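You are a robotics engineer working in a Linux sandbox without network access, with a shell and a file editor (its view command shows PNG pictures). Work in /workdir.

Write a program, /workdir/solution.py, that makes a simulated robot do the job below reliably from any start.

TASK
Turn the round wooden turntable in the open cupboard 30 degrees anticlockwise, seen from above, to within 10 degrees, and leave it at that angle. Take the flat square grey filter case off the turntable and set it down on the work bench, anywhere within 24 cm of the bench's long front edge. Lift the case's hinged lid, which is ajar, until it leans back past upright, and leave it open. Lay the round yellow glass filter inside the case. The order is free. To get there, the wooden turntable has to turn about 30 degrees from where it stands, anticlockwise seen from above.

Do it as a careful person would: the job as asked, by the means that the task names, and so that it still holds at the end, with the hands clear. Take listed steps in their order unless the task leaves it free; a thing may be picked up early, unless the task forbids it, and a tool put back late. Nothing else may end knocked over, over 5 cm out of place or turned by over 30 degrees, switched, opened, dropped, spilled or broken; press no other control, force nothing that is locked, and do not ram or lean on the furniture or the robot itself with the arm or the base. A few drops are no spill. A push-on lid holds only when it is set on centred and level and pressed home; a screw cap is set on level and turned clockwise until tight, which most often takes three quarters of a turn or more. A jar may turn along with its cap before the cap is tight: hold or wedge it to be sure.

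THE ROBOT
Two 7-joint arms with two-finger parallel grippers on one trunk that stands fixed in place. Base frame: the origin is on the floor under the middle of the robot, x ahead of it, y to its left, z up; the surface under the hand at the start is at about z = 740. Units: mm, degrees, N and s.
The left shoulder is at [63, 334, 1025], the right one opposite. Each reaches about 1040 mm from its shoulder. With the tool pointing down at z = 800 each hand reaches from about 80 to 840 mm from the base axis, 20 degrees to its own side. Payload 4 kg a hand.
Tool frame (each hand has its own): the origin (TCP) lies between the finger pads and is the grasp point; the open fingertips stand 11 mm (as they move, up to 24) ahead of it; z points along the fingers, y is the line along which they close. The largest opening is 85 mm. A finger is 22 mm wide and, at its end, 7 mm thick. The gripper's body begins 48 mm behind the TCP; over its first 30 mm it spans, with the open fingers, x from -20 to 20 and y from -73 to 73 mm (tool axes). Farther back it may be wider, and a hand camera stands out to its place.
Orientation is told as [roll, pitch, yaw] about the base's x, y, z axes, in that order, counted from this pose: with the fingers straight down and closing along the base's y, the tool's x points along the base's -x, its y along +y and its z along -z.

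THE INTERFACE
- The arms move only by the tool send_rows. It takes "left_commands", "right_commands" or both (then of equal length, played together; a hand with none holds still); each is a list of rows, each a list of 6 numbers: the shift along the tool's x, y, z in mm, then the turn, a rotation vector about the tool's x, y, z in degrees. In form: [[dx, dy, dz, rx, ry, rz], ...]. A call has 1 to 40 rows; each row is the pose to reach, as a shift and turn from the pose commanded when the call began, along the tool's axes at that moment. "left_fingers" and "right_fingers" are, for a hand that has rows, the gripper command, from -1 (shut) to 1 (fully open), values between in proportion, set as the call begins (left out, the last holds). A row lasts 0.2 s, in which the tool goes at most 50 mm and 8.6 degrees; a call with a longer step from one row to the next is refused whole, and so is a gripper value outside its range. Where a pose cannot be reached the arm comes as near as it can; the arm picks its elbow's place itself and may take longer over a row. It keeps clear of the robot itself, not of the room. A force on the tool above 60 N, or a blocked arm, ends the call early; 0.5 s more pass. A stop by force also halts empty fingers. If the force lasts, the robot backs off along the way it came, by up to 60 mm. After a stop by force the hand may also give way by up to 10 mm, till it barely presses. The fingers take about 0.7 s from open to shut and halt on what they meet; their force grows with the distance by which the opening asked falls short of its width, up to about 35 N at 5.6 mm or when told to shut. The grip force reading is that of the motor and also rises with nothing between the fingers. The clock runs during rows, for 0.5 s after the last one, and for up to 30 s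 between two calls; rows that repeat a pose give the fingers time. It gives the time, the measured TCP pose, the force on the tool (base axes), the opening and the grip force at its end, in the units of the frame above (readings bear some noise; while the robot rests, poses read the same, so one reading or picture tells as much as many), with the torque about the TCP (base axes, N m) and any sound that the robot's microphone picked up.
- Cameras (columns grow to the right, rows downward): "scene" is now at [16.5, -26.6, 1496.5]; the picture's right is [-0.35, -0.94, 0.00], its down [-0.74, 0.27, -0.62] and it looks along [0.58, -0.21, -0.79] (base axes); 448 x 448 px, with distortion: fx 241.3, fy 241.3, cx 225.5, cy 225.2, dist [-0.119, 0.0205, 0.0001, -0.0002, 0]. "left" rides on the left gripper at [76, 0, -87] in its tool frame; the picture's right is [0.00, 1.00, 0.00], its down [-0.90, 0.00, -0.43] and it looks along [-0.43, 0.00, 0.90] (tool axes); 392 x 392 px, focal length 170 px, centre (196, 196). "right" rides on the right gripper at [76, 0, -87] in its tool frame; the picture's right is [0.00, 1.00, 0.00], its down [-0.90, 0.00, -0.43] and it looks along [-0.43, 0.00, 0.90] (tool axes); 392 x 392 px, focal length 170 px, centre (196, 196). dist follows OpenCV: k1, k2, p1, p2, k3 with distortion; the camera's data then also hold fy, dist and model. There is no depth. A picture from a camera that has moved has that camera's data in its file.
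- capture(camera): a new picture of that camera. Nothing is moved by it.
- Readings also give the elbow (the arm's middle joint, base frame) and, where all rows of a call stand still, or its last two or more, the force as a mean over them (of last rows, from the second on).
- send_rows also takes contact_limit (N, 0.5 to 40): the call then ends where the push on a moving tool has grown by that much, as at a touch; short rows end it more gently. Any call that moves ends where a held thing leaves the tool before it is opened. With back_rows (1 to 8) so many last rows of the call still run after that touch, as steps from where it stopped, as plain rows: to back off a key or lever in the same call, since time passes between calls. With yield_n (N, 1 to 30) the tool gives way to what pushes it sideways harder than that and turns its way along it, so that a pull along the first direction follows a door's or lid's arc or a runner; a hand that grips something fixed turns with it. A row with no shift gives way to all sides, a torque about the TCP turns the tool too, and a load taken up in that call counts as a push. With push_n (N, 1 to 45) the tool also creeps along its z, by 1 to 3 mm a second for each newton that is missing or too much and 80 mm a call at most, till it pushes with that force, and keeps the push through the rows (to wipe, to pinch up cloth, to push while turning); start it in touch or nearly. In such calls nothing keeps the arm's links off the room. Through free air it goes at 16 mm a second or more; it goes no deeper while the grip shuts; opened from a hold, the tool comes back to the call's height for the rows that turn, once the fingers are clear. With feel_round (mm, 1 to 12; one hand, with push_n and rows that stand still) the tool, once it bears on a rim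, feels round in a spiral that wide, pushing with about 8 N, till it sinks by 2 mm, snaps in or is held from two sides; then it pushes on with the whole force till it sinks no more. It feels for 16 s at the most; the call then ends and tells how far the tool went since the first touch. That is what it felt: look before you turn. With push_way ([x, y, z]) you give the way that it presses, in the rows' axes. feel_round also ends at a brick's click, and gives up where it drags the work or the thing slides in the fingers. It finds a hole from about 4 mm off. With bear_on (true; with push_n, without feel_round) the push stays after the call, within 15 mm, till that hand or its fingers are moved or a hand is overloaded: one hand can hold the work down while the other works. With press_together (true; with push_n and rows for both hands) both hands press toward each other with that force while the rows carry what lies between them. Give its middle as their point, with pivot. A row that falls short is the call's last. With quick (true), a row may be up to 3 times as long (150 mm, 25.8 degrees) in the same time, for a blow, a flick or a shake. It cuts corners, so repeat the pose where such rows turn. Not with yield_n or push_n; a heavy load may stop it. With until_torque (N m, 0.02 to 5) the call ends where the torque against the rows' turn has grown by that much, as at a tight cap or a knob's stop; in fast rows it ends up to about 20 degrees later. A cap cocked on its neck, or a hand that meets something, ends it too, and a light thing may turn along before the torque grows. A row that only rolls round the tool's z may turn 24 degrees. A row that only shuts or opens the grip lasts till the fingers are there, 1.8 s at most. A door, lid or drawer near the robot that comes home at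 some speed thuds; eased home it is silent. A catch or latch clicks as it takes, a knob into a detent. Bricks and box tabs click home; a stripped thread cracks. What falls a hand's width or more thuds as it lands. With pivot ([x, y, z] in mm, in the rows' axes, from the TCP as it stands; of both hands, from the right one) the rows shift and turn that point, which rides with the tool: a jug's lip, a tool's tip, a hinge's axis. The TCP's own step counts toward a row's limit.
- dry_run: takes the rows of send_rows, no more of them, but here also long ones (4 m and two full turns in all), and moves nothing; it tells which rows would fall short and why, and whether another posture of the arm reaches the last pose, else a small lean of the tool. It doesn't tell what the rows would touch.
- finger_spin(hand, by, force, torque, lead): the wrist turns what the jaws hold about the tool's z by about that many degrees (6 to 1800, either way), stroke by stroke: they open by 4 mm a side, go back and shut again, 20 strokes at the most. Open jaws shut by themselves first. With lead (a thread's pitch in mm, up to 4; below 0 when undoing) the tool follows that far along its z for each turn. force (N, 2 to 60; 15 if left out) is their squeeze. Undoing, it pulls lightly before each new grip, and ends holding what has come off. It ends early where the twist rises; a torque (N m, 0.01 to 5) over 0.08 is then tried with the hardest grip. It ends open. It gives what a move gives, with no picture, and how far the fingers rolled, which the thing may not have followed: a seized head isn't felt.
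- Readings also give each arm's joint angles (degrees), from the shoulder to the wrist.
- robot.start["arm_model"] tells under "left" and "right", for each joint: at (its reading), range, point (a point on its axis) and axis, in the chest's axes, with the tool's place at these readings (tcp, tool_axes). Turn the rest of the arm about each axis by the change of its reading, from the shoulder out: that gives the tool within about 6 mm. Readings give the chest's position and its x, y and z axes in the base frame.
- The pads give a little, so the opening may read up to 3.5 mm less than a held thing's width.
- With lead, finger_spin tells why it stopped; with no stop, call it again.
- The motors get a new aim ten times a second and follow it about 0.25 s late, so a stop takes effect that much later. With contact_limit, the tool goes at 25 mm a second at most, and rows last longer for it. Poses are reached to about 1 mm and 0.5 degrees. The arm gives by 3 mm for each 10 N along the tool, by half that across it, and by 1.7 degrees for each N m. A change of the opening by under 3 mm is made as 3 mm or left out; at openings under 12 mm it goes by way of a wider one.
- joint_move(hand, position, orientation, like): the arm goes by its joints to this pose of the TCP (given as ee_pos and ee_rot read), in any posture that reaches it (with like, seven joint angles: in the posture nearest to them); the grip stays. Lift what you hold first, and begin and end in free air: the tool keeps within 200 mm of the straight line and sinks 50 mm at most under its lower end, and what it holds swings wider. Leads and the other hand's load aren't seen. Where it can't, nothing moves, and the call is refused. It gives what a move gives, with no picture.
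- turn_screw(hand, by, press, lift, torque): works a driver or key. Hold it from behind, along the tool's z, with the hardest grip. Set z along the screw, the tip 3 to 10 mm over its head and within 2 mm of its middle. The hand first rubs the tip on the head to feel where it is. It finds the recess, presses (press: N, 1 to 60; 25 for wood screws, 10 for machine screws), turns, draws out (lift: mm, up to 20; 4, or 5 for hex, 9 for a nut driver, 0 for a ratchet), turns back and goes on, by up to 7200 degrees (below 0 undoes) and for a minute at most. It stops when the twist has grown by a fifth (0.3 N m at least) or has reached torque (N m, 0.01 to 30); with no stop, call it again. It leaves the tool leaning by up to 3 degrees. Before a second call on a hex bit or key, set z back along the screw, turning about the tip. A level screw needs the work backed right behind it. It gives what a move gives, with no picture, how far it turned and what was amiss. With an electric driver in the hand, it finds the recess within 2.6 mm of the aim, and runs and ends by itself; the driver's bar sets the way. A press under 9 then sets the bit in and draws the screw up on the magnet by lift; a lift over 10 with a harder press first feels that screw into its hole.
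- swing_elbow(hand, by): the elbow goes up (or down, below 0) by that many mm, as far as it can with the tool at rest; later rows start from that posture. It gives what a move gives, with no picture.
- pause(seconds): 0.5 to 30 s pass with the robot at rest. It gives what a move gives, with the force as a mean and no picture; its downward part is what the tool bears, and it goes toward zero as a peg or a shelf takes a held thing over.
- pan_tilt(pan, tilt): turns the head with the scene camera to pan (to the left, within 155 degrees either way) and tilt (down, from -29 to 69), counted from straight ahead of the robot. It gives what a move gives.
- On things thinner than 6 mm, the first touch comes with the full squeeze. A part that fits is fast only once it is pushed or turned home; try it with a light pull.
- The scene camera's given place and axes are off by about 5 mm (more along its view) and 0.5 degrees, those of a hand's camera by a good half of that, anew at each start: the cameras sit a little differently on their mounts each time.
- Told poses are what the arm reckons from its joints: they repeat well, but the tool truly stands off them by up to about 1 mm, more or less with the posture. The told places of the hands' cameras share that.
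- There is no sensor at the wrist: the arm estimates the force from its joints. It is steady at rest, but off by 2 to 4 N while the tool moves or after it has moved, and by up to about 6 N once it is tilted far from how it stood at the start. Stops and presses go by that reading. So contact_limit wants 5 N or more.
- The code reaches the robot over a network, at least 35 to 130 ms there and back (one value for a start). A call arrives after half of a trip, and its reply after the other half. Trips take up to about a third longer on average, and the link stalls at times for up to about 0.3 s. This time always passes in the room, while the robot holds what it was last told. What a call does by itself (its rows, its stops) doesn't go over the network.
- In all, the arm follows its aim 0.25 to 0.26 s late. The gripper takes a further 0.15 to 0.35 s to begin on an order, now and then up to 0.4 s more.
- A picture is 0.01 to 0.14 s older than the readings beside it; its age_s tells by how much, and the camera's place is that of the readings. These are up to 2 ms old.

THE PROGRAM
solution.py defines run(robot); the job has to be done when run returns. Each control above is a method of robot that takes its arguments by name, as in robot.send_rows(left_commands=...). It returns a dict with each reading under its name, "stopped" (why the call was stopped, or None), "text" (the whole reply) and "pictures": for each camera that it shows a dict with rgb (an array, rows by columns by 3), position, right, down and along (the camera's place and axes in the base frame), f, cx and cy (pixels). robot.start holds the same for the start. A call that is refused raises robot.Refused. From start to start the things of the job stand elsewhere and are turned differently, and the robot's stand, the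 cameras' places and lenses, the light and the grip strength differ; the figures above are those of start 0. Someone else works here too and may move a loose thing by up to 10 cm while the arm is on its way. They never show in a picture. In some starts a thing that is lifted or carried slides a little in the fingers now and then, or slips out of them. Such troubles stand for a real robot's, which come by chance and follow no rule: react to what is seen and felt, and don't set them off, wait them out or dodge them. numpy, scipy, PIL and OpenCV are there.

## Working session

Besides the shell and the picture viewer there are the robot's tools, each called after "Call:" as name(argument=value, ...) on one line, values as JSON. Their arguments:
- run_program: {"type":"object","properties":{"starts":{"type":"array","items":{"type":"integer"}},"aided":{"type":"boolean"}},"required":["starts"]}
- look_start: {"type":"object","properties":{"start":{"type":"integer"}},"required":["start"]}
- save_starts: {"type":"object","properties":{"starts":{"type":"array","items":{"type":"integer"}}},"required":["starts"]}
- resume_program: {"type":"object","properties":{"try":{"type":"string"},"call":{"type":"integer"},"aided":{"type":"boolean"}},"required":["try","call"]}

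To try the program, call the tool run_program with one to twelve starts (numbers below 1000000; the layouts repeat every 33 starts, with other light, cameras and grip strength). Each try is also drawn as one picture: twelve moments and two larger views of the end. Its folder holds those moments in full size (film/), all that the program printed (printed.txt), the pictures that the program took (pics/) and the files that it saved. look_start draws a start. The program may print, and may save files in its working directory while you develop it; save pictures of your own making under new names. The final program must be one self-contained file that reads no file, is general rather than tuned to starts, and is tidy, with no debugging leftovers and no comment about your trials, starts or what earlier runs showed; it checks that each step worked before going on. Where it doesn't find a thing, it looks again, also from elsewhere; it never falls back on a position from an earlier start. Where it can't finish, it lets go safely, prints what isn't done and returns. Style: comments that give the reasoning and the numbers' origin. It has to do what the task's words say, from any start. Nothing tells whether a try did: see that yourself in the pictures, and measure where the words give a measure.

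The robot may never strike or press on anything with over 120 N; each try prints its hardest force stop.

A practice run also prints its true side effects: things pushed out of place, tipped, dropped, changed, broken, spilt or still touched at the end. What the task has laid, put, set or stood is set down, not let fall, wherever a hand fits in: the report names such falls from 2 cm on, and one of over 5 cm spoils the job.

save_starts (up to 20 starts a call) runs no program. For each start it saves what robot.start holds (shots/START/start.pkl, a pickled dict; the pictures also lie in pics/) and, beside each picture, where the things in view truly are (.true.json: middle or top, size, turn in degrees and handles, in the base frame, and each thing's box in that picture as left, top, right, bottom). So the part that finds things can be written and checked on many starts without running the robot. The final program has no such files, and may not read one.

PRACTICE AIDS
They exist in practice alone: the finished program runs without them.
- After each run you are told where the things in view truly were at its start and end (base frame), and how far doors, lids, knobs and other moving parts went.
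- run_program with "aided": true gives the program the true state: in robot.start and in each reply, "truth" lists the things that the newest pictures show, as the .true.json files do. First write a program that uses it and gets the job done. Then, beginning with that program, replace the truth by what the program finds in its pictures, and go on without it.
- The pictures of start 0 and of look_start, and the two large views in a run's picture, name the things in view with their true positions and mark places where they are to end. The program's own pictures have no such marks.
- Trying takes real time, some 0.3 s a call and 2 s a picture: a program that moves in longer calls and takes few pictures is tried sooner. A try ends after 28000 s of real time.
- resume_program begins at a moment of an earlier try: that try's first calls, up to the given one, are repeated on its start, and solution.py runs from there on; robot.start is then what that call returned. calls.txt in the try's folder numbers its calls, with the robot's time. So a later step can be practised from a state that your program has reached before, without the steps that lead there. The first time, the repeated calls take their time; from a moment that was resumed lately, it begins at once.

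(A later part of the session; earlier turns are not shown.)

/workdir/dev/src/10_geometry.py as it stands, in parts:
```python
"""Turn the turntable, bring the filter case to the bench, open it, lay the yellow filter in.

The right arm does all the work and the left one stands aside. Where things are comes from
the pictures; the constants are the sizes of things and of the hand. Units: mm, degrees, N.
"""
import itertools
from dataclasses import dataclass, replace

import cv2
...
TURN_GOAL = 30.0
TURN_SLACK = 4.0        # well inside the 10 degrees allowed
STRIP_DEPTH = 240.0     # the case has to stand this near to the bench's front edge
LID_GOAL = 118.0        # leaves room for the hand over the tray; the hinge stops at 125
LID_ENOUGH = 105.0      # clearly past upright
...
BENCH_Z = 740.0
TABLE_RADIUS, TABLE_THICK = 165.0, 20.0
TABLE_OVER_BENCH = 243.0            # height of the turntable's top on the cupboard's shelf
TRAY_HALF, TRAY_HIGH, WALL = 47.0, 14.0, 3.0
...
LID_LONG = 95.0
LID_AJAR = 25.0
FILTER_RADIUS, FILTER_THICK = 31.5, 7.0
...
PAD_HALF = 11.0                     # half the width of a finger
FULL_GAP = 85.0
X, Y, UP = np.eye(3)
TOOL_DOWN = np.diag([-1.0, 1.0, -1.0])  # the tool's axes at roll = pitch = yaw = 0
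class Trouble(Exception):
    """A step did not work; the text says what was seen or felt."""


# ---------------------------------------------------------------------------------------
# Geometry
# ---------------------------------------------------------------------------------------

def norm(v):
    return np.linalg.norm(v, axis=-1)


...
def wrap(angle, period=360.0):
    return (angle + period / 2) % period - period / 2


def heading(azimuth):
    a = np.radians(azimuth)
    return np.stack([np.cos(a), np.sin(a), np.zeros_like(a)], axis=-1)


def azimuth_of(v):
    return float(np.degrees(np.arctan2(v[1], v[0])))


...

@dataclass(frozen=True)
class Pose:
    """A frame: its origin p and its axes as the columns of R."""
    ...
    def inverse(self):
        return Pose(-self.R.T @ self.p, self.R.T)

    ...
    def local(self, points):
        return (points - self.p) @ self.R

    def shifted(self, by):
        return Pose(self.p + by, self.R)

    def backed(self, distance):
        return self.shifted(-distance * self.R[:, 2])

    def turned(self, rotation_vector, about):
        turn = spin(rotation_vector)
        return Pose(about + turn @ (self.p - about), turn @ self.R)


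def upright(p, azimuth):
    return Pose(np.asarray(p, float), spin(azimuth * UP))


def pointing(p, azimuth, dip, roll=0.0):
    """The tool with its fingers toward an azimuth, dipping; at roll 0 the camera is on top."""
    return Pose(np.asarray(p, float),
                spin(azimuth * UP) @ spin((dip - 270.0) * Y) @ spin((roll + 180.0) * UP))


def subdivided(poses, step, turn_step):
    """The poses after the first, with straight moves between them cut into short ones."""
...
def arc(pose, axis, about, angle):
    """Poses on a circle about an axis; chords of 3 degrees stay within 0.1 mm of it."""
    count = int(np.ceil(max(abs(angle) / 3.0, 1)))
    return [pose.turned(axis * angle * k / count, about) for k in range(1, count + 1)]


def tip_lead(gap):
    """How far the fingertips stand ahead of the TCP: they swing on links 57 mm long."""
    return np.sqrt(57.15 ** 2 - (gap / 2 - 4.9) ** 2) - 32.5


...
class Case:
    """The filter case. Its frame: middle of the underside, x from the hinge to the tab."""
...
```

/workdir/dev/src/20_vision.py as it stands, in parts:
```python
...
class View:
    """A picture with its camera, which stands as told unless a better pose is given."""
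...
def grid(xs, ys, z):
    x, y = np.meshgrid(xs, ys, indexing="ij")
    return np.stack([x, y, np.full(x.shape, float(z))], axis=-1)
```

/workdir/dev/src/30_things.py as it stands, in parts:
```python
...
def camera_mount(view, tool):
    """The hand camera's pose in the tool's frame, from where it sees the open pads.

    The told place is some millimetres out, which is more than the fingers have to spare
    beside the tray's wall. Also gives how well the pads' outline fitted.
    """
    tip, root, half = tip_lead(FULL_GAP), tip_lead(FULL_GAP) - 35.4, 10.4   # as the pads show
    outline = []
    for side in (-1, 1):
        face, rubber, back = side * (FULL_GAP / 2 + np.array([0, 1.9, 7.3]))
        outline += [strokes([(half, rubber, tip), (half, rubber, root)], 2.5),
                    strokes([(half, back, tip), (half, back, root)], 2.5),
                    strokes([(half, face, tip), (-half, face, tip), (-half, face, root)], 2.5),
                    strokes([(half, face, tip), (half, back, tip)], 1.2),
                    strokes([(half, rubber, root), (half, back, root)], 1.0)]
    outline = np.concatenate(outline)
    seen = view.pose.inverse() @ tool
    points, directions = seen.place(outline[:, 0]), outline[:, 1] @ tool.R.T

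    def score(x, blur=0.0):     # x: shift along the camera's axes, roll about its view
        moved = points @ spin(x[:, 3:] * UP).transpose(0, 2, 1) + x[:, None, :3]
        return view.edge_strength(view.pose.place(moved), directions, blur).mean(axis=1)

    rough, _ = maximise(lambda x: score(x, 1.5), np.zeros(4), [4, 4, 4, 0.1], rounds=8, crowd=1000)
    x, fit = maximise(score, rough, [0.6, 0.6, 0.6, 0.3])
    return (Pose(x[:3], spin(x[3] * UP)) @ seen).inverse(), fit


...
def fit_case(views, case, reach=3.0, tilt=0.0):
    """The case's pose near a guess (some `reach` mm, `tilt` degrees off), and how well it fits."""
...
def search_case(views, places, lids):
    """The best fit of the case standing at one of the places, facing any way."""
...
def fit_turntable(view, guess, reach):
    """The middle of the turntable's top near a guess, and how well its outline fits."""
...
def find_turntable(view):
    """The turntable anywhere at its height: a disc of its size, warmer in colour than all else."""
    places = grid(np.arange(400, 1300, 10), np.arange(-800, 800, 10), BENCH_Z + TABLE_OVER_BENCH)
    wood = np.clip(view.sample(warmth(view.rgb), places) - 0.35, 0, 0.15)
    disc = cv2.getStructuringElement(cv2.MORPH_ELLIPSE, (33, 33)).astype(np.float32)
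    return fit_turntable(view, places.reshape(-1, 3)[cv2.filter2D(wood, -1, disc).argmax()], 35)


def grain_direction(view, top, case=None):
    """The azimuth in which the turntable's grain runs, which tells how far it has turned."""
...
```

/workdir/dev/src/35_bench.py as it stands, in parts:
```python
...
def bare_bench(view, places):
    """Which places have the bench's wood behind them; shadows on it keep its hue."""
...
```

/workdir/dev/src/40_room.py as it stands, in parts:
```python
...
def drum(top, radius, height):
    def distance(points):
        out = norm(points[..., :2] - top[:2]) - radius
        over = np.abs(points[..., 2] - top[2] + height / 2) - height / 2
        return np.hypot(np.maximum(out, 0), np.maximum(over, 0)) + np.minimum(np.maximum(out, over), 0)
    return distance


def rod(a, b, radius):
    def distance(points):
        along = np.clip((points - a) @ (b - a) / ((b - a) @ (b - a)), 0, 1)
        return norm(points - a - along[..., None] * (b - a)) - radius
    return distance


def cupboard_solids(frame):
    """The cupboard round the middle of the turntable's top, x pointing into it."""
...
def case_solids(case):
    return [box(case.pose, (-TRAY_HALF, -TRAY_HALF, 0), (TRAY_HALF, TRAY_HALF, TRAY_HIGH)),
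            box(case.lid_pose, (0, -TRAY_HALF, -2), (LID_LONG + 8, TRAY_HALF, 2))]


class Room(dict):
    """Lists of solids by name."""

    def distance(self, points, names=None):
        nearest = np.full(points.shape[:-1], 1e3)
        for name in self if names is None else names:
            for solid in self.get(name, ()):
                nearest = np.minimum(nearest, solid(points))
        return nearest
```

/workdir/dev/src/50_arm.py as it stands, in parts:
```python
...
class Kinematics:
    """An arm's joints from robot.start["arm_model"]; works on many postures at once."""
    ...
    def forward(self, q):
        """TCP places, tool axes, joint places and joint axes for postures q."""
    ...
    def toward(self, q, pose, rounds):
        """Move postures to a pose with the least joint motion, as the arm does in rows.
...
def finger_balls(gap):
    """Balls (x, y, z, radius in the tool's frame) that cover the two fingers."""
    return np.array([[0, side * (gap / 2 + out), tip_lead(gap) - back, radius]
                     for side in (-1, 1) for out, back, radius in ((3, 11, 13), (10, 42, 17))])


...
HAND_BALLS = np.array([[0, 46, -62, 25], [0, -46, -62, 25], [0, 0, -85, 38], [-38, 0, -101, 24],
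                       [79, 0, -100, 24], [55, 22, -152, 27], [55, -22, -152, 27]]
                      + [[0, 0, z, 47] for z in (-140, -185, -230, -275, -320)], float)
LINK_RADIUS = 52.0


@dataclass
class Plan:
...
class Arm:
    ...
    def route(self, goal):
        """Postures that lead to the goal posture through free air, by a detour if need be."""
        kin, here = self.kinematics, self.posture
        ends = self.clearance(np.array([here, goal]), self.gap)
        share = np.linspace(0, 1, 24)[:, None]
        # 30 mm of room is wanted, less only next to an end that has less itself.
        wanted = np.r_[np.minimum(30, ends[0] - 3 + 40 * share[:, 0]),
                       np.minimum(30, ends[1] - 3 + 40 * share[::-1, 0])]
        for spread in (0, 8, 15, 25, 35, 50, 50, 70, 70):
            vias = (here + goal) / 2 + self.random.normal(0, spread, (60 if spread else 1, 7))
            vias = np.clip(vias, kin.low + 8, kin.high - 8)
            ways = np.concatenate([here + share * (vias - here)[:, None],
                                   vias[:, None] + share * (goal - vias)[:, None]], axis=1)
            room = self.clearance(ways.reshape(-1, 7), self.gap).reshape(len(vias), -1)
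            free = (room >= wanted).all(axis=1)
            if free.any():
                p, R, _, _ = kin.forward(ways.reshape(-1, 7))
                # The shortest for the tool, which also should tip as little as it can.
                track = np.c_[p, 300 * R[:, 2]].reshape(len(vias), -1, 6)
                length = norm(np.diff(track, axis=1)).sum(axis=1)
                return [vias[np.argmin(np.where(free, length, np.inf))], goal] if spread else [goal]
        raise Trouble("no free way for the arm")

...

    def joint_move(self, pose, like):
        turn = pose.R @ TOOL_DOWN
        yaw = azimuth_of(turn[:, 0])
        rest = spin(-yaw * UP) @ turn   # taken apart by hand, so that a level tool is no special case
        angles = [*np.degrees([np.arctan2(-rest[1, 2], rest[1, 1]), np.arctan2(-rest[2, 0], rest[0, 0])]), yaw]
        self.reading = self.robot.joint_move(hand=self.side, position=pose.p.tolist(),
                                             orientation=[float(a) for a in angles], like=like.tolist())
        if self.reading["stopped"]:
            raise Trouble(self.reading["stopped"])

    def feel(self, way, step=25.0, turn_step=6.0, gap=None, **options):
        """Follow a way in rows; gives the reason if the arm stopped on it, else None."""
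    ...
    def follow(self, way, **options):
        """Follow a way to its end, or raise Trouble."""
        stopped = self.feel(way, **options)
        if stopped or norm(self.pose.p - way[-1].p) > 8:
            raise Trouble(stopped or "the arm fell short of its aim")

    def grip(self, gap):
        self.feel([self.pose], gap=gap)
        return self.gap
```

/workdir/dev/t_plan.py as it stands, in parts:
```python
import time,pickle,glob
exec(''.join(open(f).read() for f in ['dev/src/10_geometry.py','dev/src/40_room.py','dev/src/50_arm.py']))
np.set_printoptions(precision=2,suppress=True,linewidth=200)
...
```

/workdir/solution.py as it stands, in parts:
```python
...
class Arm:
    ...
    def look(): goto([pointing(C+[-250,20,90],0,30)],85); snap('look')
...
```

View /workdir/v/a.png

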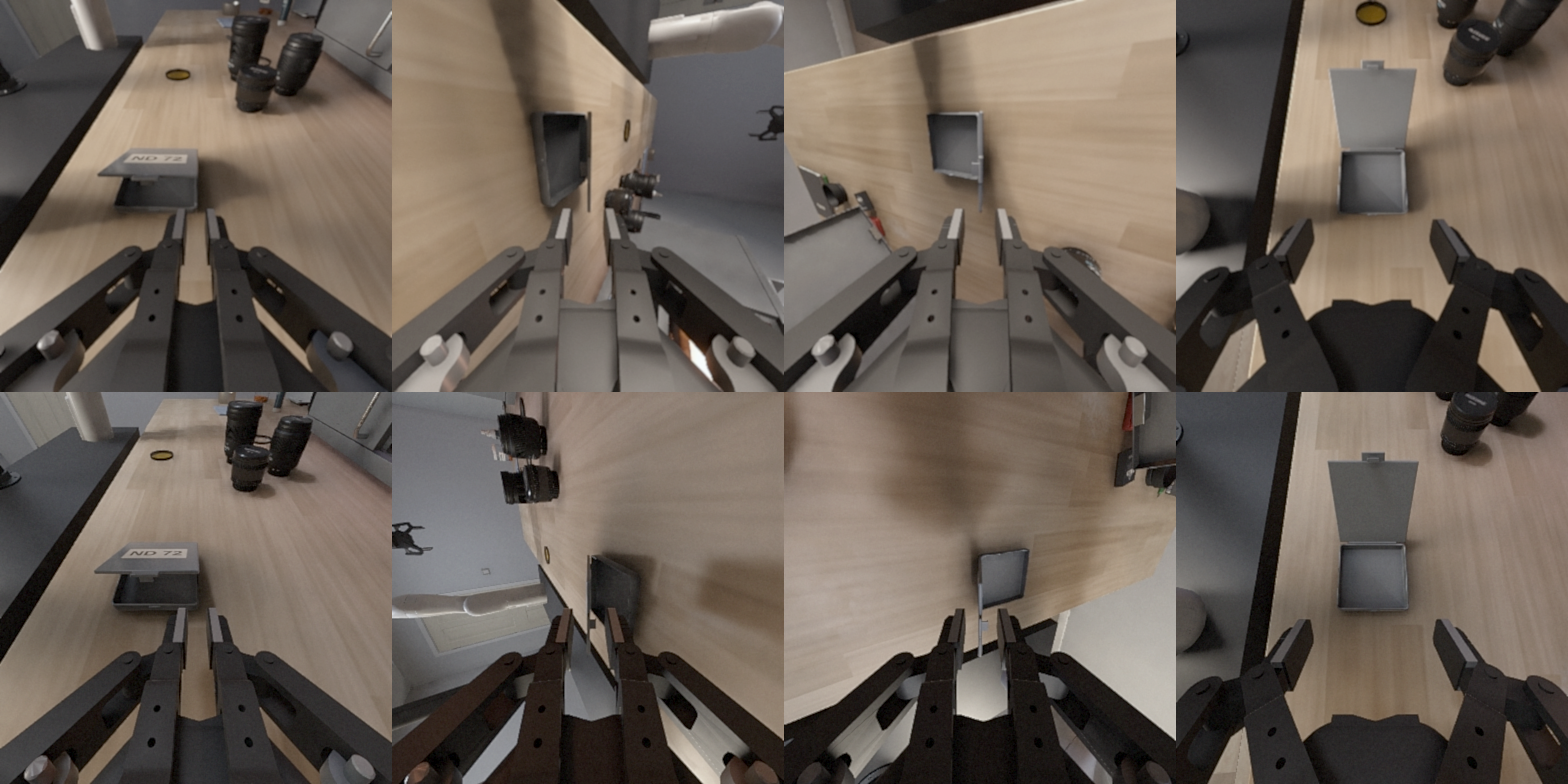

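```bash
cd /workdir && python - <<'E'
import re
s=open('dev/src/50_arm.py').read()
a=s.index('@dataclass\nclass Plan'); 
s=s[:a]+'''NO_LOAD = np.zeros((0, 4))


@dataclass
class Plan:
    """A way for the tool, the posture and opening to begin it with, and the room to spare."""
    way: list
    posture: np.ndarray
    gap: float
    spare: float


class Arm:
    """One arm: readings, plans that keep clear of the room, and moves."""

    def __init__(self, robot, side, room):
        self.robot, self.side, self.room = robot, side, room
        self.kinematics = Kinematics(robot.start, side)
        self.reading = robot.start
        self.random = np.random.default_rng(0)

    @property
    def pose(self):
        turn = Rotation.from_euler("xyz", self.reading[self.side + "_ee_rot"], degrees=True)
        return Pose(np.array(self.reading[self.side + "_ee_pos"], float), turn.as_matrix() @ TOOL_DOWN)

    @property
    def posture(self):
        return np.array(self.reading[self.side + "_joint angles"], float)

    @property
    def gap(self):
        return self.reading[self.side + "_finger_gap"]

    def solids(self):
        """This arm as an obstacle for the other one."""
        p, _, joints, _ = self.kinematics.forward(self.posture[None])
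        chain = [*joints[0, [0, 1, 3, 5]], p[0]]
        return [rod(a, b, 90) for a, b in zip(chain, chain[1:])]

    # ----- planning

    def clearance(self, q, gap, touching=(), load=NO_LOAD):
        """Least distance of arm, hand and load from the room; fingers may be at `touching`."""
        p, R, joints, _ = self.kinematics.forward(q)

        def distance(balls, names=None):
            centres = balls[:, :3] @ R.transpose(0, 2, 1) + p[:, None]
            return (self.room.distance(centres, names) - balls[:, 3]).min(axis=1)

        shoulder, elbow, wrist = joints[:, 1], joints[:, 3], joints[:, 5]
        links = np.stack([shoulder + s * (elbow - shoulder) for s in (0.6, 0.8, 1.0)]
                         + [elbow + s * (wrist - elbow) for s in (0.2, 0.4, 0.6, 0.8)], axis=1)
        return np.min([self.room.distance(links).min(axis=1) - LINK_RADIUS,
                       distance(HAND_BALLS),
                       distance(np.r_[finger_balls(gap), load], set(self.room) - set(touching))],
                      axis=0)

    def try_way(self, way, gap, touching, load):
        """The plan with the best posture from which rows can follow a way; None if there is none."""
        kin = self.kinematics
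        q = np.r_[self.posture + self.random.normal(0, 25, (60, 7)) * np.linspace(0, 1, 60)[:, None],
                  self.random.uniform(0.8 * kin.low, 0.8 * kin.high, (120, 7))]
        q = first = kin.toward(q, way[0], 25)[0]
        spare, comfort = np.full(len(q), 1e3), np.zeros(len(q))
        poses = [way[0]] + subdivided(way, 25, 8)
        for pose in poses:
            q, miss, agility = kin.toward(q, pose, 3)
            # The real joints stray a few degrees from this forecast, hence the 6 degrees.
            to_stop = np.minimum(q - kin.low, kin.high - q).min(axis=1) - 6
            freedom = np.minimum(2 * to_stop, 600 * (agility - 0.04))
            spare = np.min([spare, self.clearance(q, gap, touching, load), freedom], axis=0)
            # With the wrist straight, small turns of the tool swing the whole arm.
            comfort += np.minimum(np.minimum(freedom, 1.5 * np.abs(q[:, 5])), 60) / len(poses)
            keep = (miss < 3) & (spare > 0)
            if not keep.any():
                return None
            q, first, spare, comfort = q[keep], first[keep], spare[keep], comfort[keep]
        # Room counts most; then a high elbow and a short trip from the present posture.
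        elbow = kin.forward(first)[2][:, 3, 2]
        best = np.argmax(np.minimum(spare, 30) + 0.3 * comfort + 0.03 * elbow
                         - 0.06 * norm(first - self.posture))
        return Plan(way, first[best], gap, float(spare[best]))

    def plan(self, ways, gap, touching=(), load=NO_LOAD, enough=15.0):
        """The first of some ways that has enough room, else the roomiest; None if none will do."""
        best = None
        for way in ways:
            plan = self.try_way(way, gap, touching, load)
            if plan and (best is None or plan.spare > best.spare):
                best = plan
                if best.spare >= enough:
                    break
        return best

    def route(self, goal, load):
        """Postures that lead to the goal posture through free air, by a detour if need be."""
        kin, here = self.kinematics, self.posture
        ends = np.array([here, goal])
        end_places, end_room = kin.forward(ends)[0], self.clearance(ends, self.gap, load=load)
        share = np.linspace(0, 1, 16)[:, None]
        for spread in (0, 6, 12, 20, 30, 30, 45, 45, 45, 70, 70, 70):
            count = 80 if spread else 1
            vias = here + np.sort(self.random.random((count, 2, 1)), axis=1) * (goal - here)
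            vias += self.random.normal(0, spread, (count, 1, 7)) + self.random.normal(0, spread / 2, vias.shape)
            stops = np.concatenate([np.tile(here, (count, 1, 1)), np.clip(vias, kin.low + 6, kin.high - 6),
                                    np.tile(goal, (count, 1, 1))], axis=1)
            q = (stops[:, :-1, None] + share * np.diff(stops, axis=1)[:, :, None]).reshape(-1, 7)
            p, R, _, _ = kin.forward(q)
            # 30 mm of room is wanted, less only near an end that has less itself.
            wanted = np.minimum((end_room - 4 + 0.15 * norm(p[:, None] - end_places)).min(axis=1), 30)
            free = (self.clearance(q, self.gap, load=load) >= wanted).reshape(count, -1).all(axis=1)
            if free.any():
                # The shortest for the tool, which also should tip as little as it can.
                track = np.c_[p, 300 * R[:, 2]].reshape(count, -1, 6)
                length = np.where(free, norm(np.diff(track, axis=1)).sum(axis=1), np.inf)
                return list(stops[length.argmin(), 1:]) if spread else [goal]
        raise Trouble("no free way for the arm")

    # ----- moving

    def travel(self, plan, load=NO_LOAD):
        """Go through free air to the beginning of a plan; an empty hand takes the plan's opening."""
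        if plan is None:
            raise Trouble("there is no room for the arm")
        if not len(load) and abs(self.gap - plan.gap) > 1.5:
            self.grip(plan.gap)
        stops, postures = self.route(plan.posture, load), []
        for a, b in zip([self.posture] + stops, stops):
            # Legs of 50 degrees keep the real way close to the one that was checked.
            postures += list(np.linspace(a, b, int(np.abs(b - a).max() / 50) + 2)[1:])
        places, axes, _, _ = self.kinematics.forward(np.array(postures))
        for pose, posture in zip([*map(Pose, places[:-1], axes), plan.way[0]], postures):
            self.joint_move(pose, posture)

'''+s[s.index('    def joint_move(self'):]
s=s.replace('LINK_RADIUS = 52.0\n\n\nNO_LOAD','LINK_RADIUS = 52.0\nNO_LOAD')
s=s.replace('''        self.feel([self.pose], gap=gap)
        return self.gap
''','''        self.feel([self.pose], gap=gap)

    def expect_grip(self, width, what):
        """Check that the shut fingers have a thing of about this width between them."""
        if not max(width - 4, 1) < self.gap < width + 4:
            raise Trouble(f"the opening reads {self.gap} mm, which is not {what}")

    def lower(self, pose):
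        """Let a load down to a pose by feel; gives how far above it the load came to rest."""
        for _ in range(3):      # the first touch may be that of a drooping edge
            self.feel([pose.shifted(-5 * UP)], step=4, contact_limit=5)
            if self.pose.p[2] - pose.p[2] < 3 or self.gap < 1:
                break
        return self.pose.p[2] - pose.p[2]

    def withdraw(self, gap, distance):
        """Let go and back out along the fingers, which is how they came in."""
        self.grip(gap)
        self.feel([self.pose.backed(distance)], step=15)
''')
open('dev/src/50_arm.py','w').write(s)

s=open('dev/src/40_room.py').read()
s=s.replace('''class Room(dict):''','''def clutter_solid(views, low, high, filter_place):
    """What else stands on the bench: all space between two corners that no view sees through."""
    cell = 8.0
    cells = np.stack(np.meshgrid(*map(np.arange, low, high, [cell] * 3), indexing="ij"), axis=-1)
    free = np.any([bare_bench(view, cells.reshape(len(cells), -1, 3)) for view in views], axis=0)
    free = free.reshape(cells.shape[:3]) | (norm((cells - filter_place)[..., :2]) < FILTER_RADIUS + 12)
    free = np.logical_or.accumulate(free, axis=2)       # nothing floats
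    field = ndimage.distance_transform_edt(free, sampling=cell) - cell / 2

    def distance(points):
        within = np.clip(points, low, high)
        index = np.moveaxis((within - low) / cell, -1, 0)
        return np.hypot(ndimage.map_coordinates(field + cell / 2, index, order=1, mode="nearest"),
                        norm(points - within)) - cell / 2
    return distance


class Room(dict):''').replace("sampling=cell) - cell / 2","sampling=cell)").replace("(field + cell / 2,","(field,")
open('dev/src/40_room.py','w').write(s)
E
cat > dev/src/60_ways.py <<'E'
# ---------------------------------------------------------------------------------------
# Ways for the tool, the most natural first
# ---------------------------------------------------------------------------------------

APPROACH = 75.0         # fingers come in and go out along their length from this far back
RIM_GAP = 45.0          # 12 mm of play above and below the turntable
WALL_GAP = 14.0         # the inner finger has to pass between the tray's wall and the lid's tab
LID_GAP = 24.0          # the lower finger has to pass between the lid and the tray
TRAY_GAP = 70.0         # frees the filter and, set corner to corner, stays off the tray's walls
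FILTER_GRIP = tip_lead(2 * FILTER_RADIUS) + 2   # TCP height for fingertips 2 mm over the bench


def rim_ways(top, angle):
    """Pinch the rim where it overhangs the shelf, with a level hand, and go round with it."""
    for middle, skew, roll in itertools.product((190, 200, 180, 210, 170, 220, 160), (0, 15), (-90, 90)):
        rim = top + (TABLE_RADIUS - 2) * heading(middle - angle / 2) - TABLE_THICK / 2 * UP
        pinch = pointing(rim, skew - angle / 2, 0, roll)
        swing = arc(pinch, UP, top, angle)
        yield [pinch.backed(APPROACH), pinch, *swing, swing[-1].backed(APPROACH)]


def case_ways(case, way_out):
    """Pinch a wall of the tray under the ajar lid, since the case is wider than the hand opens.

    The fingers slope in over a corner: just steeply enough for the wrist to stay off the
    bench, 4 mm clear of the crossing wall, until their tips are 1.5 mm over the tray's floor.
    """
    dip, over = 29.0, 4.0
    depth = (TRAY_HIGH + over * np.cos(np.radians(dip)) - WALL - 1.5) / np.sin(np.radians(dip))
    for azimuth, wall in ((180, Y), (180, -Y), (90, X), (-90, X)):
        corner = wall * (TRAY_HALF - WALL / 2) - heading(azimuth) * (TRAY_HALF - WALL) + TRAY_HIGH * UP
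        pinch = case.pose @ pointing(corner, azimuth, dip)
        pinch = pinch.shifted(pinch.R @ [PAD_HALF + over, 0, depth - tip_lead(0)])
        yield [pinch.backed(APPROACH), pinch, pinch.shifted(15 * UP), pinch.shifted(15 * UP + way_out)]


def lid_ways(case):
    """Pinch the lid's free edge beside the tab and swing it about the hinge."""
    lid = case.lid_pose
    for skew, side, roll in itertools.product((0, 30), (1, -1), (-90, 90)):
        pinch = lid @ pointing([LID_LONG - 12, 31 * side, 0], 180 + skew * side, 0, roll * side).backed(12)
        swing = arc(pinch, -lid.R[:, 1], lid.p, LID_GOAL - case.lid)
        yield [pinch.backed(APPROACH), pinch, *swing[::2], swing[-1].backed(APPROACH)]


def filter_ways(place, case):
    """Take the filter from above by its rim and bring it in over a front corner of the tray.

    The fingers stand toward the tray's corners, where there is room to open them, and the
    camera leads, so that it sees the whole tray past the filter before the last stretch.
    """
    for high, twist, corner in itertools.product((TRAY_HIGH + 16, 170), (0, 45, -45, 90, -90), (135, -135)):
        azimuth = case.facing + corner
        take = pointing(place + FILTER_GRIP * UP, azimuth + twist, 90)
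        over = pointing(case.pose.p + (FILTER_GRIP + high) * UP, azimuth, 90)
        yield [take.backed(100), take, take.backed(high), over.shifted(-100 * heading(azimuth)),
               over, over.backed(WALL - high), over.backed(100)]


def look_ways(place, azimuth):
    """Look down on a place on the bench from some 250 mm, at a slant that shows a lid's angle."""
    for dip, turn in itertools.product((50, 75), (35, -35, 70, -70, 0, 125, -125, 180)):
        yield [pointing(place + 20 * UP, azimuth + turn, dip).backed(130)]


E
cat > dev/src/70_job.py <<'E'
# ---------------------------------------------------------------------------------------
# The job
# ---------------------------------------------------------------------------------------

# Least scores that count as "found", each about midway between true and false fits.
PADS_FIT, TABLE_FIT, GRAIN_FIT, CASE_FIT, FILTER_FIT = 1.0, 0.7, 8.0, 0.75, 0.5
ATTEMPTS = 5


class Job:
    """The steps of the task, and what has been seen so far.

    Each step begins and ends with a look, so that it can simply be run again after Trouble.
    """

    def __init__(self, robot):
        self.robot = robot
        self.room = Room(bench=[lambda points: points[..., 2] - BENCH_Z],
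                         robot=[drum(np.array([0, 0, 1600]), 70, 900),          # the head's post
                                drum(np.array([60, -330, 1080]), 70, 400)])     # the right shoulder
        self.arm, self.idle_arm = Arm(robot, "right", self.room), Arm(robot, "left", self.room)
        self.rest = self.mount = None
        self.edge = self.top = self.case = self.filter = None
        self.first_grain, self.turned = None, 0.0

    # ----- looking

    def note_table(self, top):
        self.top = top
        self.room.update(turntable=[drum(top, TABLE_RADIUS, 33)], cupboard=cupboard_solids(upright(top, 0)))

    def note_case(self, case):
        self.case = case
        self.room["case"] = case_solids(case)

    def note_filter(self, place):
        self.filter = place
        self.room["filter"] = [drum(place + FILTER_THICK * UP, FILTER_RADIUS, FILTER_THICK)]

    @property
    def case_in_cupboard(self):
        return self.case is None or self.case.pose.p[2] > BENCH_Z + TABLE_OVER_BENCH / 2

    def hand_view(self):
        return View(self.robot.capture(camera="right")["pictures"]["right"], self.arm.pose @ self.mount)

    def head_views(self):
        for pan, tilt in ((-10, 50), (-35, 45), (20, 55)):
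            self.robot.pan_tilt(pan=pan, tilt=tilt)
            yield View(self.robot.capture(camera="scene")["pictures"]["scene"])

    def view_from(self, ways):
        """Go to the first of some viewpoints that the arm can take, and look."""
        if not any(norm(way[0].p - self.arm.pose.p) < 8 for way in ways):
            self.arm.travel(self.arm.plan(ways, FULL_GAP, enough=25))
        return self.hand_view()

    def bench_places(self):
        """Places that, with 180 mm round each, cover the bench in the right arm's reach."""
        return list(grid(self.edge + np.array([130, 380]), [-300, -50, 200], BENCH_Z).reshape(-1, 3))

    def survey(self):
        """Swing both arms out of the head's view and take stock of the room."""
        start = self.robot.start
        views = [View(start["pictures"][side]) for side in ("left", "right")]
        mounts = [camera_mount(views[1], Arm(self.robot, "right", self.room).pose)]
        for arm, azimuth in ((self.idle_arm, 50), (self.arm, -15)):
            shoulder = arm.kinematics.points[0]
            arm.follow(arc(arm.pose, UP, shoulder, azimuth - azimuth_of(arm.pose.p - shoulder)))
        self.room["idle arm"], self.rest = self.idle_arm.solids(), self.arm.pose
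        views.append(View(self.robot.capture(camera="right")["pictures"]["right"]))
        self.mount, fit = max(mounts + [camera_mount(views[2], self.arm.pose)], key=itemgetter(1))
        if fit < PADS_FIT:
            raise Trouble("the hand's camera does not show the finger pads")
        edges = [edge for edge in map(find_bench_edge, views) if edge]
        if not edges:
            raise Trouble("the bench's edge is not to be seen")
        self.edge = np.median(edges)
        for view in self.head_views():
            top, fit = find_turntable(view)
            if fit > TABLE_FIT:
                break
        else:
            raise Trouble("the turntable is not to be seen")
        self.note_table(top)
        middle = np.array([self.edge + 200, 0, BENCH_Z])
        place, fit = max((find_filter(view, middle, 350) for view in views), key=itemgetter(1))
        if fit > FILTER_FIT:
            self.note_filter(place)
        # From the edge to the cupboard, and half again as high as the tallest lens.
        self.room["clutter"] = [clutter_solid(views, np.array([self.edge + 15, -650, BENCH_Z + 4]),
                                              np.array([top[0] - 160, 450, BENCH_Z + 150]), place)]

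    def look_at_table(self, for_case):
        """See where the turntable stands and how far it has turned; True if the case is on it."""
        measured = False
        for offset, azimuth, dip in (([-250, 20, 90], 0, 30), ([-240, -40, 130], 15, 42)):
            view = self.view_from([[pointing(self.top + offset, azimuth, dip)]])
            top, fit = fit_turntable(view, self.top, 20)
            if fit < TABLE_FIT:
                continue
            self.note_table(top)
            found = for_case and self.spot_case(view, top, TABLE_RADIUS - 10)
            grain, fit = grain_direction(view, top, self.case if found else None)
            if fit < GRAIN_FIT:
                continue
            if self.first_grain is None:
                self.first_grain = grain
            # The grain repeats every half turn; the hand's own strokes tell which half it is.
            self.turned += wrap(grain - self.first_grain - self.turned, 180)
            measured = True
            if found or not for_case:
                return found
        if not measured:
            raise Trouble("the turntable's rim and grain cannot be made out")
        return False

    def spot_case(self, view, middle, radius):
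        """Search a view for the case, standing round about a place; True if it is there."""
        steps = np.arange(-radius, radius, 6.0)
        places = (middle + grid(steps, steps, 0)).reshape(-1, 3)
        for lids in ([self.case.lid if self.case else LID_AJAR], range(5, 130, 20)):
            case, fit = search_case([view], places[norm(places - middle) < radius], lids)
            if fit > CASE_FIT:
                self.note_case(case)
                return True
        return False

    def find_case(self):
        """Look for the case where it should be, from two sides, and then all over."""
        if self.case_in_cupboard and self.look_at_table(for_case=True):
            return
        looks = [(place, 0) for place in self.bench_places()]
        if not self.case_in_cupboard:
            looks[:0] = [(self.case.pose.p, self.case.facing + side) for side in (180, 90)]
        for place, azimuth in looks:
            with suppress(NoRoom):
                if self.spot_case(self.view_from(list(look_ways(place, azimuth))), place, 180):
                    return
        if self.case_in_cupboard or not self.look_at_table(for_case=True):
            raise Trouble("the case is nowhere to be seen")

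    def confirm_case(self, within):
        """A closer look on the way in; gives the case if it still is where it was."""
        case, fit = fit_case([self.hand_view()], self.case)
        if fit < CASE_FIT or norm(case.pose.p - self.case.pose.p) > within:
            raise Trouble("the case is no longer where it was")
        return case

    def find_filter(self):
        """Look for the filter from the head, and failing that with the hand, place by place."""
        def views():
            yield from self.head_views()
            for place in ([] if self.filter is None else [self.filter]) + self.bench_places():
                with suppress(NoRoom):
                    yield self.view_from(list(look_ways(place, 0)))

        if not any(self.spot_filter(view, np.array([self.edge + 150, -50, BENCH_Z]), 400) for view in views()):
            raise Trouble("the yellow filter is nowhere to be seen")

    def spot_filter(self, view, near, reach):
        place, fit = find_filter(view, near, reach)
        if fit > FILTER_FIT:
            self.note_filter(place)
        return fit > FILTER_FIT

    # ----- the turntable

    def turn_table(self, goal):
        """Turn the turntable stroke by stroke until it stands `goal` degrees from where it began."""
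        arm = self.arm
        for _ in range(8):
            rest = goal - self.turned
            if abs(rest) < TURN_SLACK:
                return
            angle = rest / np.ceil(abs(rest) / 36)      # more would bring the wrist to the doors
            ways = (way for way in rim_ways(self.top, angle)
                    if self.room.distance(way[1].backed(-12).p, ["case"]) > PAD_HALF + 18)
            plan = arm.plan(ways, RIM_GAP, ["turntable", "case"])
            arm.travel(plan)
            try:
                arm.follow([plan.way[1]], step=5, contact_limit=10)
                arm.grip(0)
                arm.expect_grip(TABLE_THICK, "the turntable's rim")
                arm.follow(arc(arm.pose, UP, self.top, angle))
                self.turned += angle
            finally:
                arm.withdraw(RIM_GAP, APPROACH)
            self.look_at_table(for_case=self.case_in_cupboard)
        raise Trouble(f"the turntable stands at {self.turned:.0f} degrees")

    def set_table(self):
        self.look_at_table(for_case=self.case_in_cupboard)
        self.turn_table(TURN_GOAL)

    # ----- the case

    def case_in_strip(self):
        depth = self.case.pose.p[0] - self.edge
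        reach = TRAY_HALF * np.abs(self.case.pose.R[0, :2]).sum() + 8     # the edge is known to 8 mm
        return not self.case_in_cupboard and reach < depth < STRIP_DEPTH - reach

    def plan_taking(self, case):
        # Out of the cupboard: straight back, until the case is well clear of the turntable.
        way_out = (self.top[0] - 250 - case.pose.p[0]) * X if self.case_in_cupboard else 60 * UP
        return self.arm.plan(case_ways(case, way_out), WALL_GAP, ["turntable", "bench"])

    def handy_angle(self):
        """The turntable's angle at which the hand gets at the case: if it can be, the final one."""
        offset, options = self.case.pose.p - self.top, []
        for angle in [TURN_GOAL, self.turned, *sorted(range(-150, 180, 15), key=abs)]:
            pose = self.case.pose.turned((angle - self.turned) * UP, self.top)
            # A case that overhangs the rim stays at the open front, away from the cupboard's walls.
            if norm(offset) > TABLE_RADIUS - 50 and pose.p[0] > self.case.pose.p[0] + 10:
                continue
            plan = self.plan_taking(replace(self.case, pose=pose))
            options.append((plan.spare if plan else 0, angle))
            if plan and plan.spare >= 12:
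                break
        return max(options, key=itemgetter(0))[1]

    def plan_setting(self, grasp, load):
        """A free place in the front strip, and a facing, at which the lid can be opened too."""
        # Nearest first to where the right arm is most nimble, a little inside its shoulder.
        for y in sorted(range(-470, 200, 50), key=lambda y: abs(y + 270)):
            place = np.array([self.edge + STRIP_DEPTH / 2 + 15, y, BENCH_Z])
            if self.room.distance(place, ["clutter", "filter", "cupboard"]) < 110:
                continue
            for facing in (90, -90, 60, -60, 120, -120, 30, -30, 0, 150, -150, 180):
                goal = replace(self.case, pose=upright(place, facing))
                down = goal.pose @ grasp
                plan = self.arm.plan([[down.shifted(70 * UP), down, down.backed(APPROACH)]],
                                     WALL_GAP, ["bench"], load)
                if plan and plan.spare > 10:
                    lid_plan = self.plan_opening(goal)
                    if lid_plan and lid_plan.spare > 5:
                        return goal, plan
        raise Trouble("there is no free place for the case")

    def fetch_case(self):
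        arm = self.arm
        self.find_case()
        if self.case_in_strip():
            return
        if self.case_in_cupboard:
            with self.room.without("case"):
                angle = self.handy_angle()
            self.turn_table(angle)
        with self.room.without("case"):
            plan = self.plan_taking(self.case)
            if plan is None:
                raise NoRoom
            grasp = self.case.pose.inverse() @ plan.way[1]
            # Four balls cover the case, the front ones larger for the lid and for any droop.
            load = np.array([[*grasp.local(np.array([x, y, z])), radius]
                             for x, z, radius in ((-25, 10, 34), (25, 25, 40)) for y in (-25, 25)])
            goal, setting = self.plan_setting(grasp, load)
        arm.travel(plan)
        try:
            self.take_case(plan, grasp)
            self.room.pop("case")
            arm.travel(arm.plan([setting.way], WALL_GAP, ["bench"], load) or setting, load)
            arm.expect_grip(WALL, "the tray's wall")
            arm.lower(setting.way[1])
            self.note_case(goal)
        finally:
            if "case" not in self.room:
                self.put_case_down(grasp)
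            arm.withdraw(WALL_GAP, APPROACH)
        self.find_case()
        if not self.case_in_strip():
            raise Trouble("the case does not stand in the bench's front strip")

    def take_case(self, plan, grasp):
        """Close in with a look before each stretch, pinch the wall and bring the case out."""
        arm = self.arm
        for within, back in ((10, 45), (4, 0)):
            self.note_case(self.confirm_case(within))
            arm.follow([(self.case.pose @ grasp).backed(back)], step=5, contact_limit=10)
        self.confirm_case(4)
        arm.grip(0)
        arm.expect_grip(WALL, "the tray's wall")
        pinch = arm.pose
        for pose, step in zip(plan.way[2:], (5, 20)):
            arm.follow([pinch.shifted(pose.p - plan.way[1].p)], step=step)
        arm.expect_grip(WALL, "the tray's wall")

    def put_case_down(self, grasp):
        """The carry broke off: the case is to be expected under the hand, and if held is let down."""
        held = self.arm.pose @ grasp.inverse()
        if self.arm.gap > 1:
            self.arm.lower(self.arm.pose.shifted((BENCH_Z - held.p[2]) * UP))
        self.note_case(replace(self.case, pose=upright([*held.p[:2], BENCH_Z], azimuth_of(held.R[:, 0]))))

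    # ----- the lid

    def plan_opening(self, case):
        # Under an ajar lid the lower knuckle is never more than some 8 mm off the bench.
        return self.arm.plan(lid_ways(case), LID_GAP, ["case"], enough=6)

    def open_lid(self):
        arm = self.arm
        if self.case_in_cupboard:
            raise Trouble("the case is not on the bench")
        self.find_case()
        if self.case.lid > LID_ENOUGH:
            return
        plan, hinge = self.plan_opening(self.case), self.case.lid_pose
        arm.travel(plan)
        self.confirm_case(15)       # seen edge-on from here, the lid's place is only rough
        try:
            arm.follow([plan.way[1]], step=5, contact_limit=10)
            arm.grip(0)
            arm.expect_grip(WALL, "the lid")
            arm.follow(arc(arm.pose, -hinge.R[:, 1], hinge.p, LID_GOAL - self.case.lid))
            self.note_case(replace(self.case, lid=LID_GOAL))
        finally:
            arm.withdraw(LID_GAP, APPROACH)
        self.find_case()
        if self.case.lid < LID_ENOUGH:
            raise Trouble(f"the lid stands at {self.case.lid:.0f} degrees")

    # ----- the filter

    def filter_inside(self):
        """Look at the case: is it as it should be, and does the filter lie on the tray's floor?"""
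        self.find_case()
        if not self.case_in_strip() or self.case.lid < LID_ENOUGH:
            raise Trouble("the case does not stand open in the bench's front strip")
        return (self.spot_filter(self.hand_view(), self.case.pose.p + WALL * UP, TRAY_HALF)
                and np.abs(self.case.pose.local(self.filter)[:2]).max() < TRAY_HALF - FILTER_RADIUS - 1)

    def lay_filter(self):
        arm = self.arm
        if self.filter_inside():
            return
        self.find_filter()
        load = np.array([[x, 0, FILTER_GRIP - 16, 20] for x in (-20, 20)])
        plan = arm.plan(filter_ways(self.filter, self.case), FULL_GAP, ["bench", "case", "filter"], load)
        arm.travel(plan)
        try:
            self.take_filter(plan)
            self.place_filter(plan)
        finally:
            arm.withdraw(max(arm.gap, TRAY_GAP), 100)
        if not self.filter_inside():
            raise Trouble("the filter does not lie in the tray")

    def take_filter(self, plan):
        """Come down with a look before each stretch, grip the rim and lift."""
        arm, take = self.arm, plan.way[1]
        for within, back in ((30, 30), (10, 0), (5, 0)):
            if not self.spot_filter(self.hand_view(), self.filter, 130):
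                raise Trouble("the filter is not under the hand")
            if norm(self.filter[:2] - arm.pose.p[:2]) > within:
                raise Trouble("the filter is no longer where it was")
            take = Pose(self.filter + FILTER_GRIP * UP, take.R)
            arm.follow([take.backed(back)], step=15)
        arm.grip(0)
        arm.expect_grip(2 * FILTER_RADIUS, "the filter")
        arm.follow([take.shifted(plan.way[2].p - plan.way[1].p)], step=8)

    def place_filter(self, plan):
        """Carry the filter to the case, see how both lie now, and let it down into the tray."""
        arm = self.arm
        before, over = plan.way[3:5]
        arm.follow([before], step=20)
        arm.expect_grip(2 * FILTER_RADIUS, "the filter")
        view, under = self.hand_view(), arm.pose.p - FILTER_GRIP * UP
        self.spot_case(view, self.case.pose.p, 110)
        held, fit = find_filter(view, under, 20)
        slid = held - under if fit > FILTER_FIT else 0
        down = Pose(self.case.pose.p + (WALL + FILTER_GRIP) * UP - slid, over.R)
        arm.follow([down.backed(over.p[2] - down.p[2]), down.backed(25)], step=20)
        arm.lower(down)

    def stand_clear(self):
        self.arm.travel(self.arm.plan([[self.rest]], FULL_GAP))


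def attempt(robot, name, step):
    for _ in range(ATTEMPTS):
        try:
            step()
            return True
        except (Trouble, robot.Refused) as trouble:
            print(f"{name}: {trouble}")
    return False


def run(robot):
    job = Job(robot)
    steps = {"setting the case on the bench": job.fetch_case,
             "turning the turntable": job.set_table,
             "opening the lid": job.open_lid,
             "laying the filter in the case": job.lay_filter}
    undone = list(steps)
    if attempt(robot, "looking round", job.survey):
        undone = [name for name, step in steps.items() if not attempt(robot, name, step)]
        attempt(robot, "standing clear", job.stand_clear)
    print("Not done: " + ", ".join(undone) if undone else
          f"Done: turntable at {job.turned:.0f} degrees, lid at {job.case.lid:.0f} degrees.")
E
python - <<'E'
s=open('/workdir/dev/src/10_geometry.py').read()
s=s.replace("from dataclasses import dataclass, replace\n","from contextlib import contextmanager, suppress\nfrom dataclasses import dataclass, replace\nfrom operator import itemgetter\n")
s=s.replace('''seen or felt."""
''','''seen or felt."""


class NoRoom(Trouble):
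    """A move was not begun, since it would come too near to something."""

    def __str__(self):
        return "there is no free way for the arm"
''')
open('/workdir/dev/src/10_geometry.py','w').write(s)
s=open('/workdir/dev/src/50_arm.py').read()
s=s.replace('raise Trouble("no free way for the arm")','raise NoRoom').replace('raise Trouble("there is no room for the arm")','raise NoRoom')
open('/workdir/dev/src/50_arm.py','w').write(s)
s=open('/workdir/dev/src/40_room.py').read()
s=s.rstrip('\n')+'''

    @contextmanager
    def without(self, name):
        """For plans in which that thing will be elsewhere or in the hand."""
        solids = self.pop(name)
        try:
            yield
        finally:
            self[name] = solids


'''
open('/workdir/dev/src/40_room.py','w').write(s)
E
cat > dev/src/x_dbg.py <<'E'

_run = run
def run(robot):
    import contextlib,traceback,pickle,time,sys,io
    np.set_printoptions(precision=1,suppress=True,linewidth=200)
    G=globals(); data=[]; K={}; S={}; t0=time.process_time(); out=sys.stdout; notes=[]
    def tr(d):
        for t in d.get('truth',[]): K[t['name']+('_top' if 'top' in t else '')]=t
    tr(robot.start)
    def fmt(x):
        if isinstance(x,Case): return f'Case({x.pose.p} f{x.facing:.1f} l{x.lid:.1f})'
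        if isinstance(x,Pose): return f'Pose({x.p})'
        if isinstance(x,Plan): return f'Plan({x.way[0].p} z{x.way[0].R[:,2]} q{x.posture.round()} sp{x.spare:.0f})'
        if isinstance(x,tuple): return ' '.join(map(fmt,x))
        if isinstance(x,(float,np.floating)): return f'{x:.2f}'
        return str(x)[:150]
    def trace(owner,name,extra=None):
        f=owner[name] if isinstance(owner,dict) else getattr(owner,name)
        def g(*a,**k):
            r=f(*a,**k); print(f'  [{time.process_time()-t0:.0f}]',name,fmt(r),extra(*a,**k) if extra else ''); return r
        owner.__setitem__(name,g) if isinstance(owner,dict) else setattr(owner,name,g)
    for n in ('camera_mount','search_case','fit_turntable','grain_direction','find_filter','find_bench_edge'): trace(G,n)
    st=lambda a,*_,**k:f"t{a.reading['clock']} {a.pose.p} gap {a.gap} F{a.reading[a.side+'_wrist_force']} q{a.posture.round()} {a.reading.get('sound','')}"
    trace(Arm,'plan'); trace(Arm,'travel',st); trace(Arm,'feel',st); trace(Arm,'lower')
    for n in ('confirm_case','handy_angle','plan_setting'): trace(Job,n)
    trace(Job,'look_at_table',lambda j,*a,**k:f'turned {j.turned:.1f}')
    init=Job.__init__
    def init2(j,r): init(j,r); S['job']=j
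    Job.__init__=init2
    class R:
        def __getattr__(s,n): return getattr(robot,n)
        def capture(s,camera):
            d=robot.capture(camera=camera); tr(d); j=S['job']
            tag='/'.join(f.name for f in traceback.extract_stack()[-5:-1] if f.name!='g')
            data.append(dict(tag=tag,cam=camera,pic=d['pictures'][camera],truth=dict(K),p=j.arm.pose.p,R=j.arm.pose.R,gap=j.arm.gap,mount=j.mount and (j.mount.p,j.mount.R)))
            g=lambda n,*k:[K[n].get(a) for a in k] if n in K else ''
            print('PIC',len(data)-1,tag,g('wooden turntable','centre','now'),g('grey filter case','centre','yaw','tilt'),g('grey filter case lid','now'),g('yellow filter','centre','tilt'))
            return d
    with open('log.txt','w') as f, contextlib.redirect_stdout(f):
        try: _run(R())
        except Exception: traceback.print_exc(file=f)
    pickle.dump(data,open('data.pkl','wb'))
    print(''.join(l for l in open('log.txt') if not l.startswith(('  [','PIC')))[-1500:])
E
cat > dev/build.sh <<'E'
#!/bin/bash
cd /workdir; cat dev/src/[0-9]*.py > solution.py; [ "$1" = dbg ] && cat dev/src/x_dbg.py >> solution.py; python -c "import solution" && wc -l solution.py
E
chmod +x dev/build.sh; dev/build.sh dbg
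```

```text
1282 solution.py
```

Call:
run_program(starts=[0], aided=true)

```text
start 0: the program ran to its end; ended at 51 s after 22 calls; force stops 0; side effects: none; picture: runs/012_start0/film.png
truly, at the start (base frame, mm): wooden turntable middle [910.0, -190.0, 973.0], turned to -0.0 degrees (shut 0.0, open 360.0); grey filter case middle [834.0, -85.0, 990.0], turned -135.0 degrees; bench front strip top [315.0, 0.0, 740.0], turned -90.0 degrees; grey filter case lid middle [838.0, -88.0, 1020.0], turned to 24.6 degrees (shut 0.0, open 125.0); yellow filter middle [250.0, 65.0, 743.0], turned 54.0 degrees; grey filter case top [835.0, -85.0, 986.0], turned -135.0 degrees; wide-angle lens front cap middle [482.0, 68.0, 841.0], turned -70.0 degrees; wide-angle lens focus ring middle [482.0, 68.0, 804.0], turned to 0.0 degrees (shut 0.0, open 120.0); cupboard wing latch middle [540.0, -545.0, 1172.0], turned to 90.0 degrees (shut 0.0, open 90.0); wide-angle lens middle [482.0, 68.0, 792.0], turned -70.0 degrees; ultra-wide lens front cap middle [480.0, -70.0, 799.0], turned -115.0 degrees
truly, at the end (base frame, mm): wooden turntable middle [910.0, -190.0, 973.0], turned to 29.2 degrees (shut 0.0, open 360.0); grey filter case middle [792.0, -135.0, 990.0], turned -106.0 degrees; bench front strip top [315.0, 0.0, 740.0], turned -90.0 degrees; grey filter case lid middle [797.0, -136.0, 1020.0], turned to 24.6 degrees (shut 0.0, open 125.0); yellow filter middle [250.0, 65.0, 743.0], turned 54.0 degrees; grey filter case top [793.0, -135.0, 986.0], turned -106.0 degrees; rear lens cap middle [880.0, -120.0, 1242.0], turned -90.0 degrees; rear lens cap middle [880.0, -250.0, 1242.0], turned -90.0 degrees; right cupboard door middle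 [646.0, -455.0, 990.0], turned to 128.0 degrees (shut 0.0, open 128.0); telephoto lens aperture ring middle [880.0, -250.0, 1256.0], turned to 0.0 degrees (shut 0.0, open 51.0); reportage lens front cap middle [572.0, 0.0, 829.0], turned -82.0 degrees; portrait lens middle [880.0, -120.0, 1286.0], turned -90.0 degrees; portrait lens focus ring middle [880.0, -120.0, 1311.0], turned to 0.0 degrees (shut 0.0, open 120.0); reportage lens focus ring middle [572.0, 0.0, 799.0], turned to 0.0 degrees (shut 0.0, open 120.0); rear lens cap middle [900.0, 0.0, 1242.0], turned -90.0 degrees; telephoto lens middle [880.0, -250.0, 1315.0], turned -90.0 degrees
truly, parts that move: wooden turntable turns from 0 (shut) to 360 (open) degrees: -0 at the start, -0 to 29.2 on the way, 29.2 at the end; grey filter case lid turns from 0 (shut) to 125 (open) degrees: 24.6 at the start, 24.6 to 24.6 on the way, 24.6 at the end; wide-angle lens focus ring turns from 0 (shut) to 120 (open) degrees: 0 at the start, 0 to 0 on the way, 0 at the end; cupboard wing latch turns from 0 (shut) to 90 (open) degrees: 90 at the start, 90 to 90 on the way, 90 at the end; right cupboard door turns from 0 (shut) to 128 (open) degrees: 128 at the start, 128 to 128 on the way, 128 at the end; telephoto lens aperture ring turns from 0 (shut) to 51 (open) degrees: 0 at the start, 0 to 0 on the way, 0 at the end; telephoto lens focus ring turns from 0 (shut) to 120 (open) degrees: 0 at the start, 0 to 0 on the way, 0 at the end; portrait lens focus ring turns from 0 (shut) to 120 (open) degrees: 0 at the start, 0 to 0 on the way, 0 at the end
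k (most recent call last):
  File "solution.py", line 1279, in run
    try: _run(R())
         ~~~~^^^^^
  File "solution.py", line 1236, in run
    undone = [name for name, step in steps.items() if not attempt(robot, name, step)]
                                                          ~~~~~~~^^^^^^^^^^^^^^^^^^^
  File "solution.py", line 1221, in attempt
    step()
    ~~~~^^
  File "solution.py", line 1094, in fetch_case
    goal, setting = self.plan_setting(grasp, load)
                    ~~~~~~~~~~~~~~~~~^^^^^^^^^^^^^
  File "solution.py", line 1259, in g
    r=f(*a,**k); print(f'  [{time.process_time()-t0:.0f}]',name,fmt(r),extra(*a,**k) if extra else ''); return r
  File "solution.py", line 1064, in plan_setting
    if self.room.distance(place, ["clutter", "filter", "cupboard"]) < 110:
       ~~~~~~~~~~~~~~~~~~^^^^^^^^^^^^^^^^^^^^^^^^^^^^^^^^^^^^^^^^^^
  File "solution.py", line 519, in distance
    nearest = np.minimum(nearest, solid(points))
                                  ~~~~~^^^^^^^^
  File "solution.py", line 507, in distance
    return np.hypot(ndimage.map_coordinates(field, index, order=1, mode="nearest"),
                    ~~~~~~~~~~~~~~~~~~~~~~~^^^^^^^^^^^^^^^^^^^^^^^^^^^^^^^^^^^^^^^
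    raise RuntimeError('input and output rank must be > 0')
RuntimeError: input and output rank must be > 0
```

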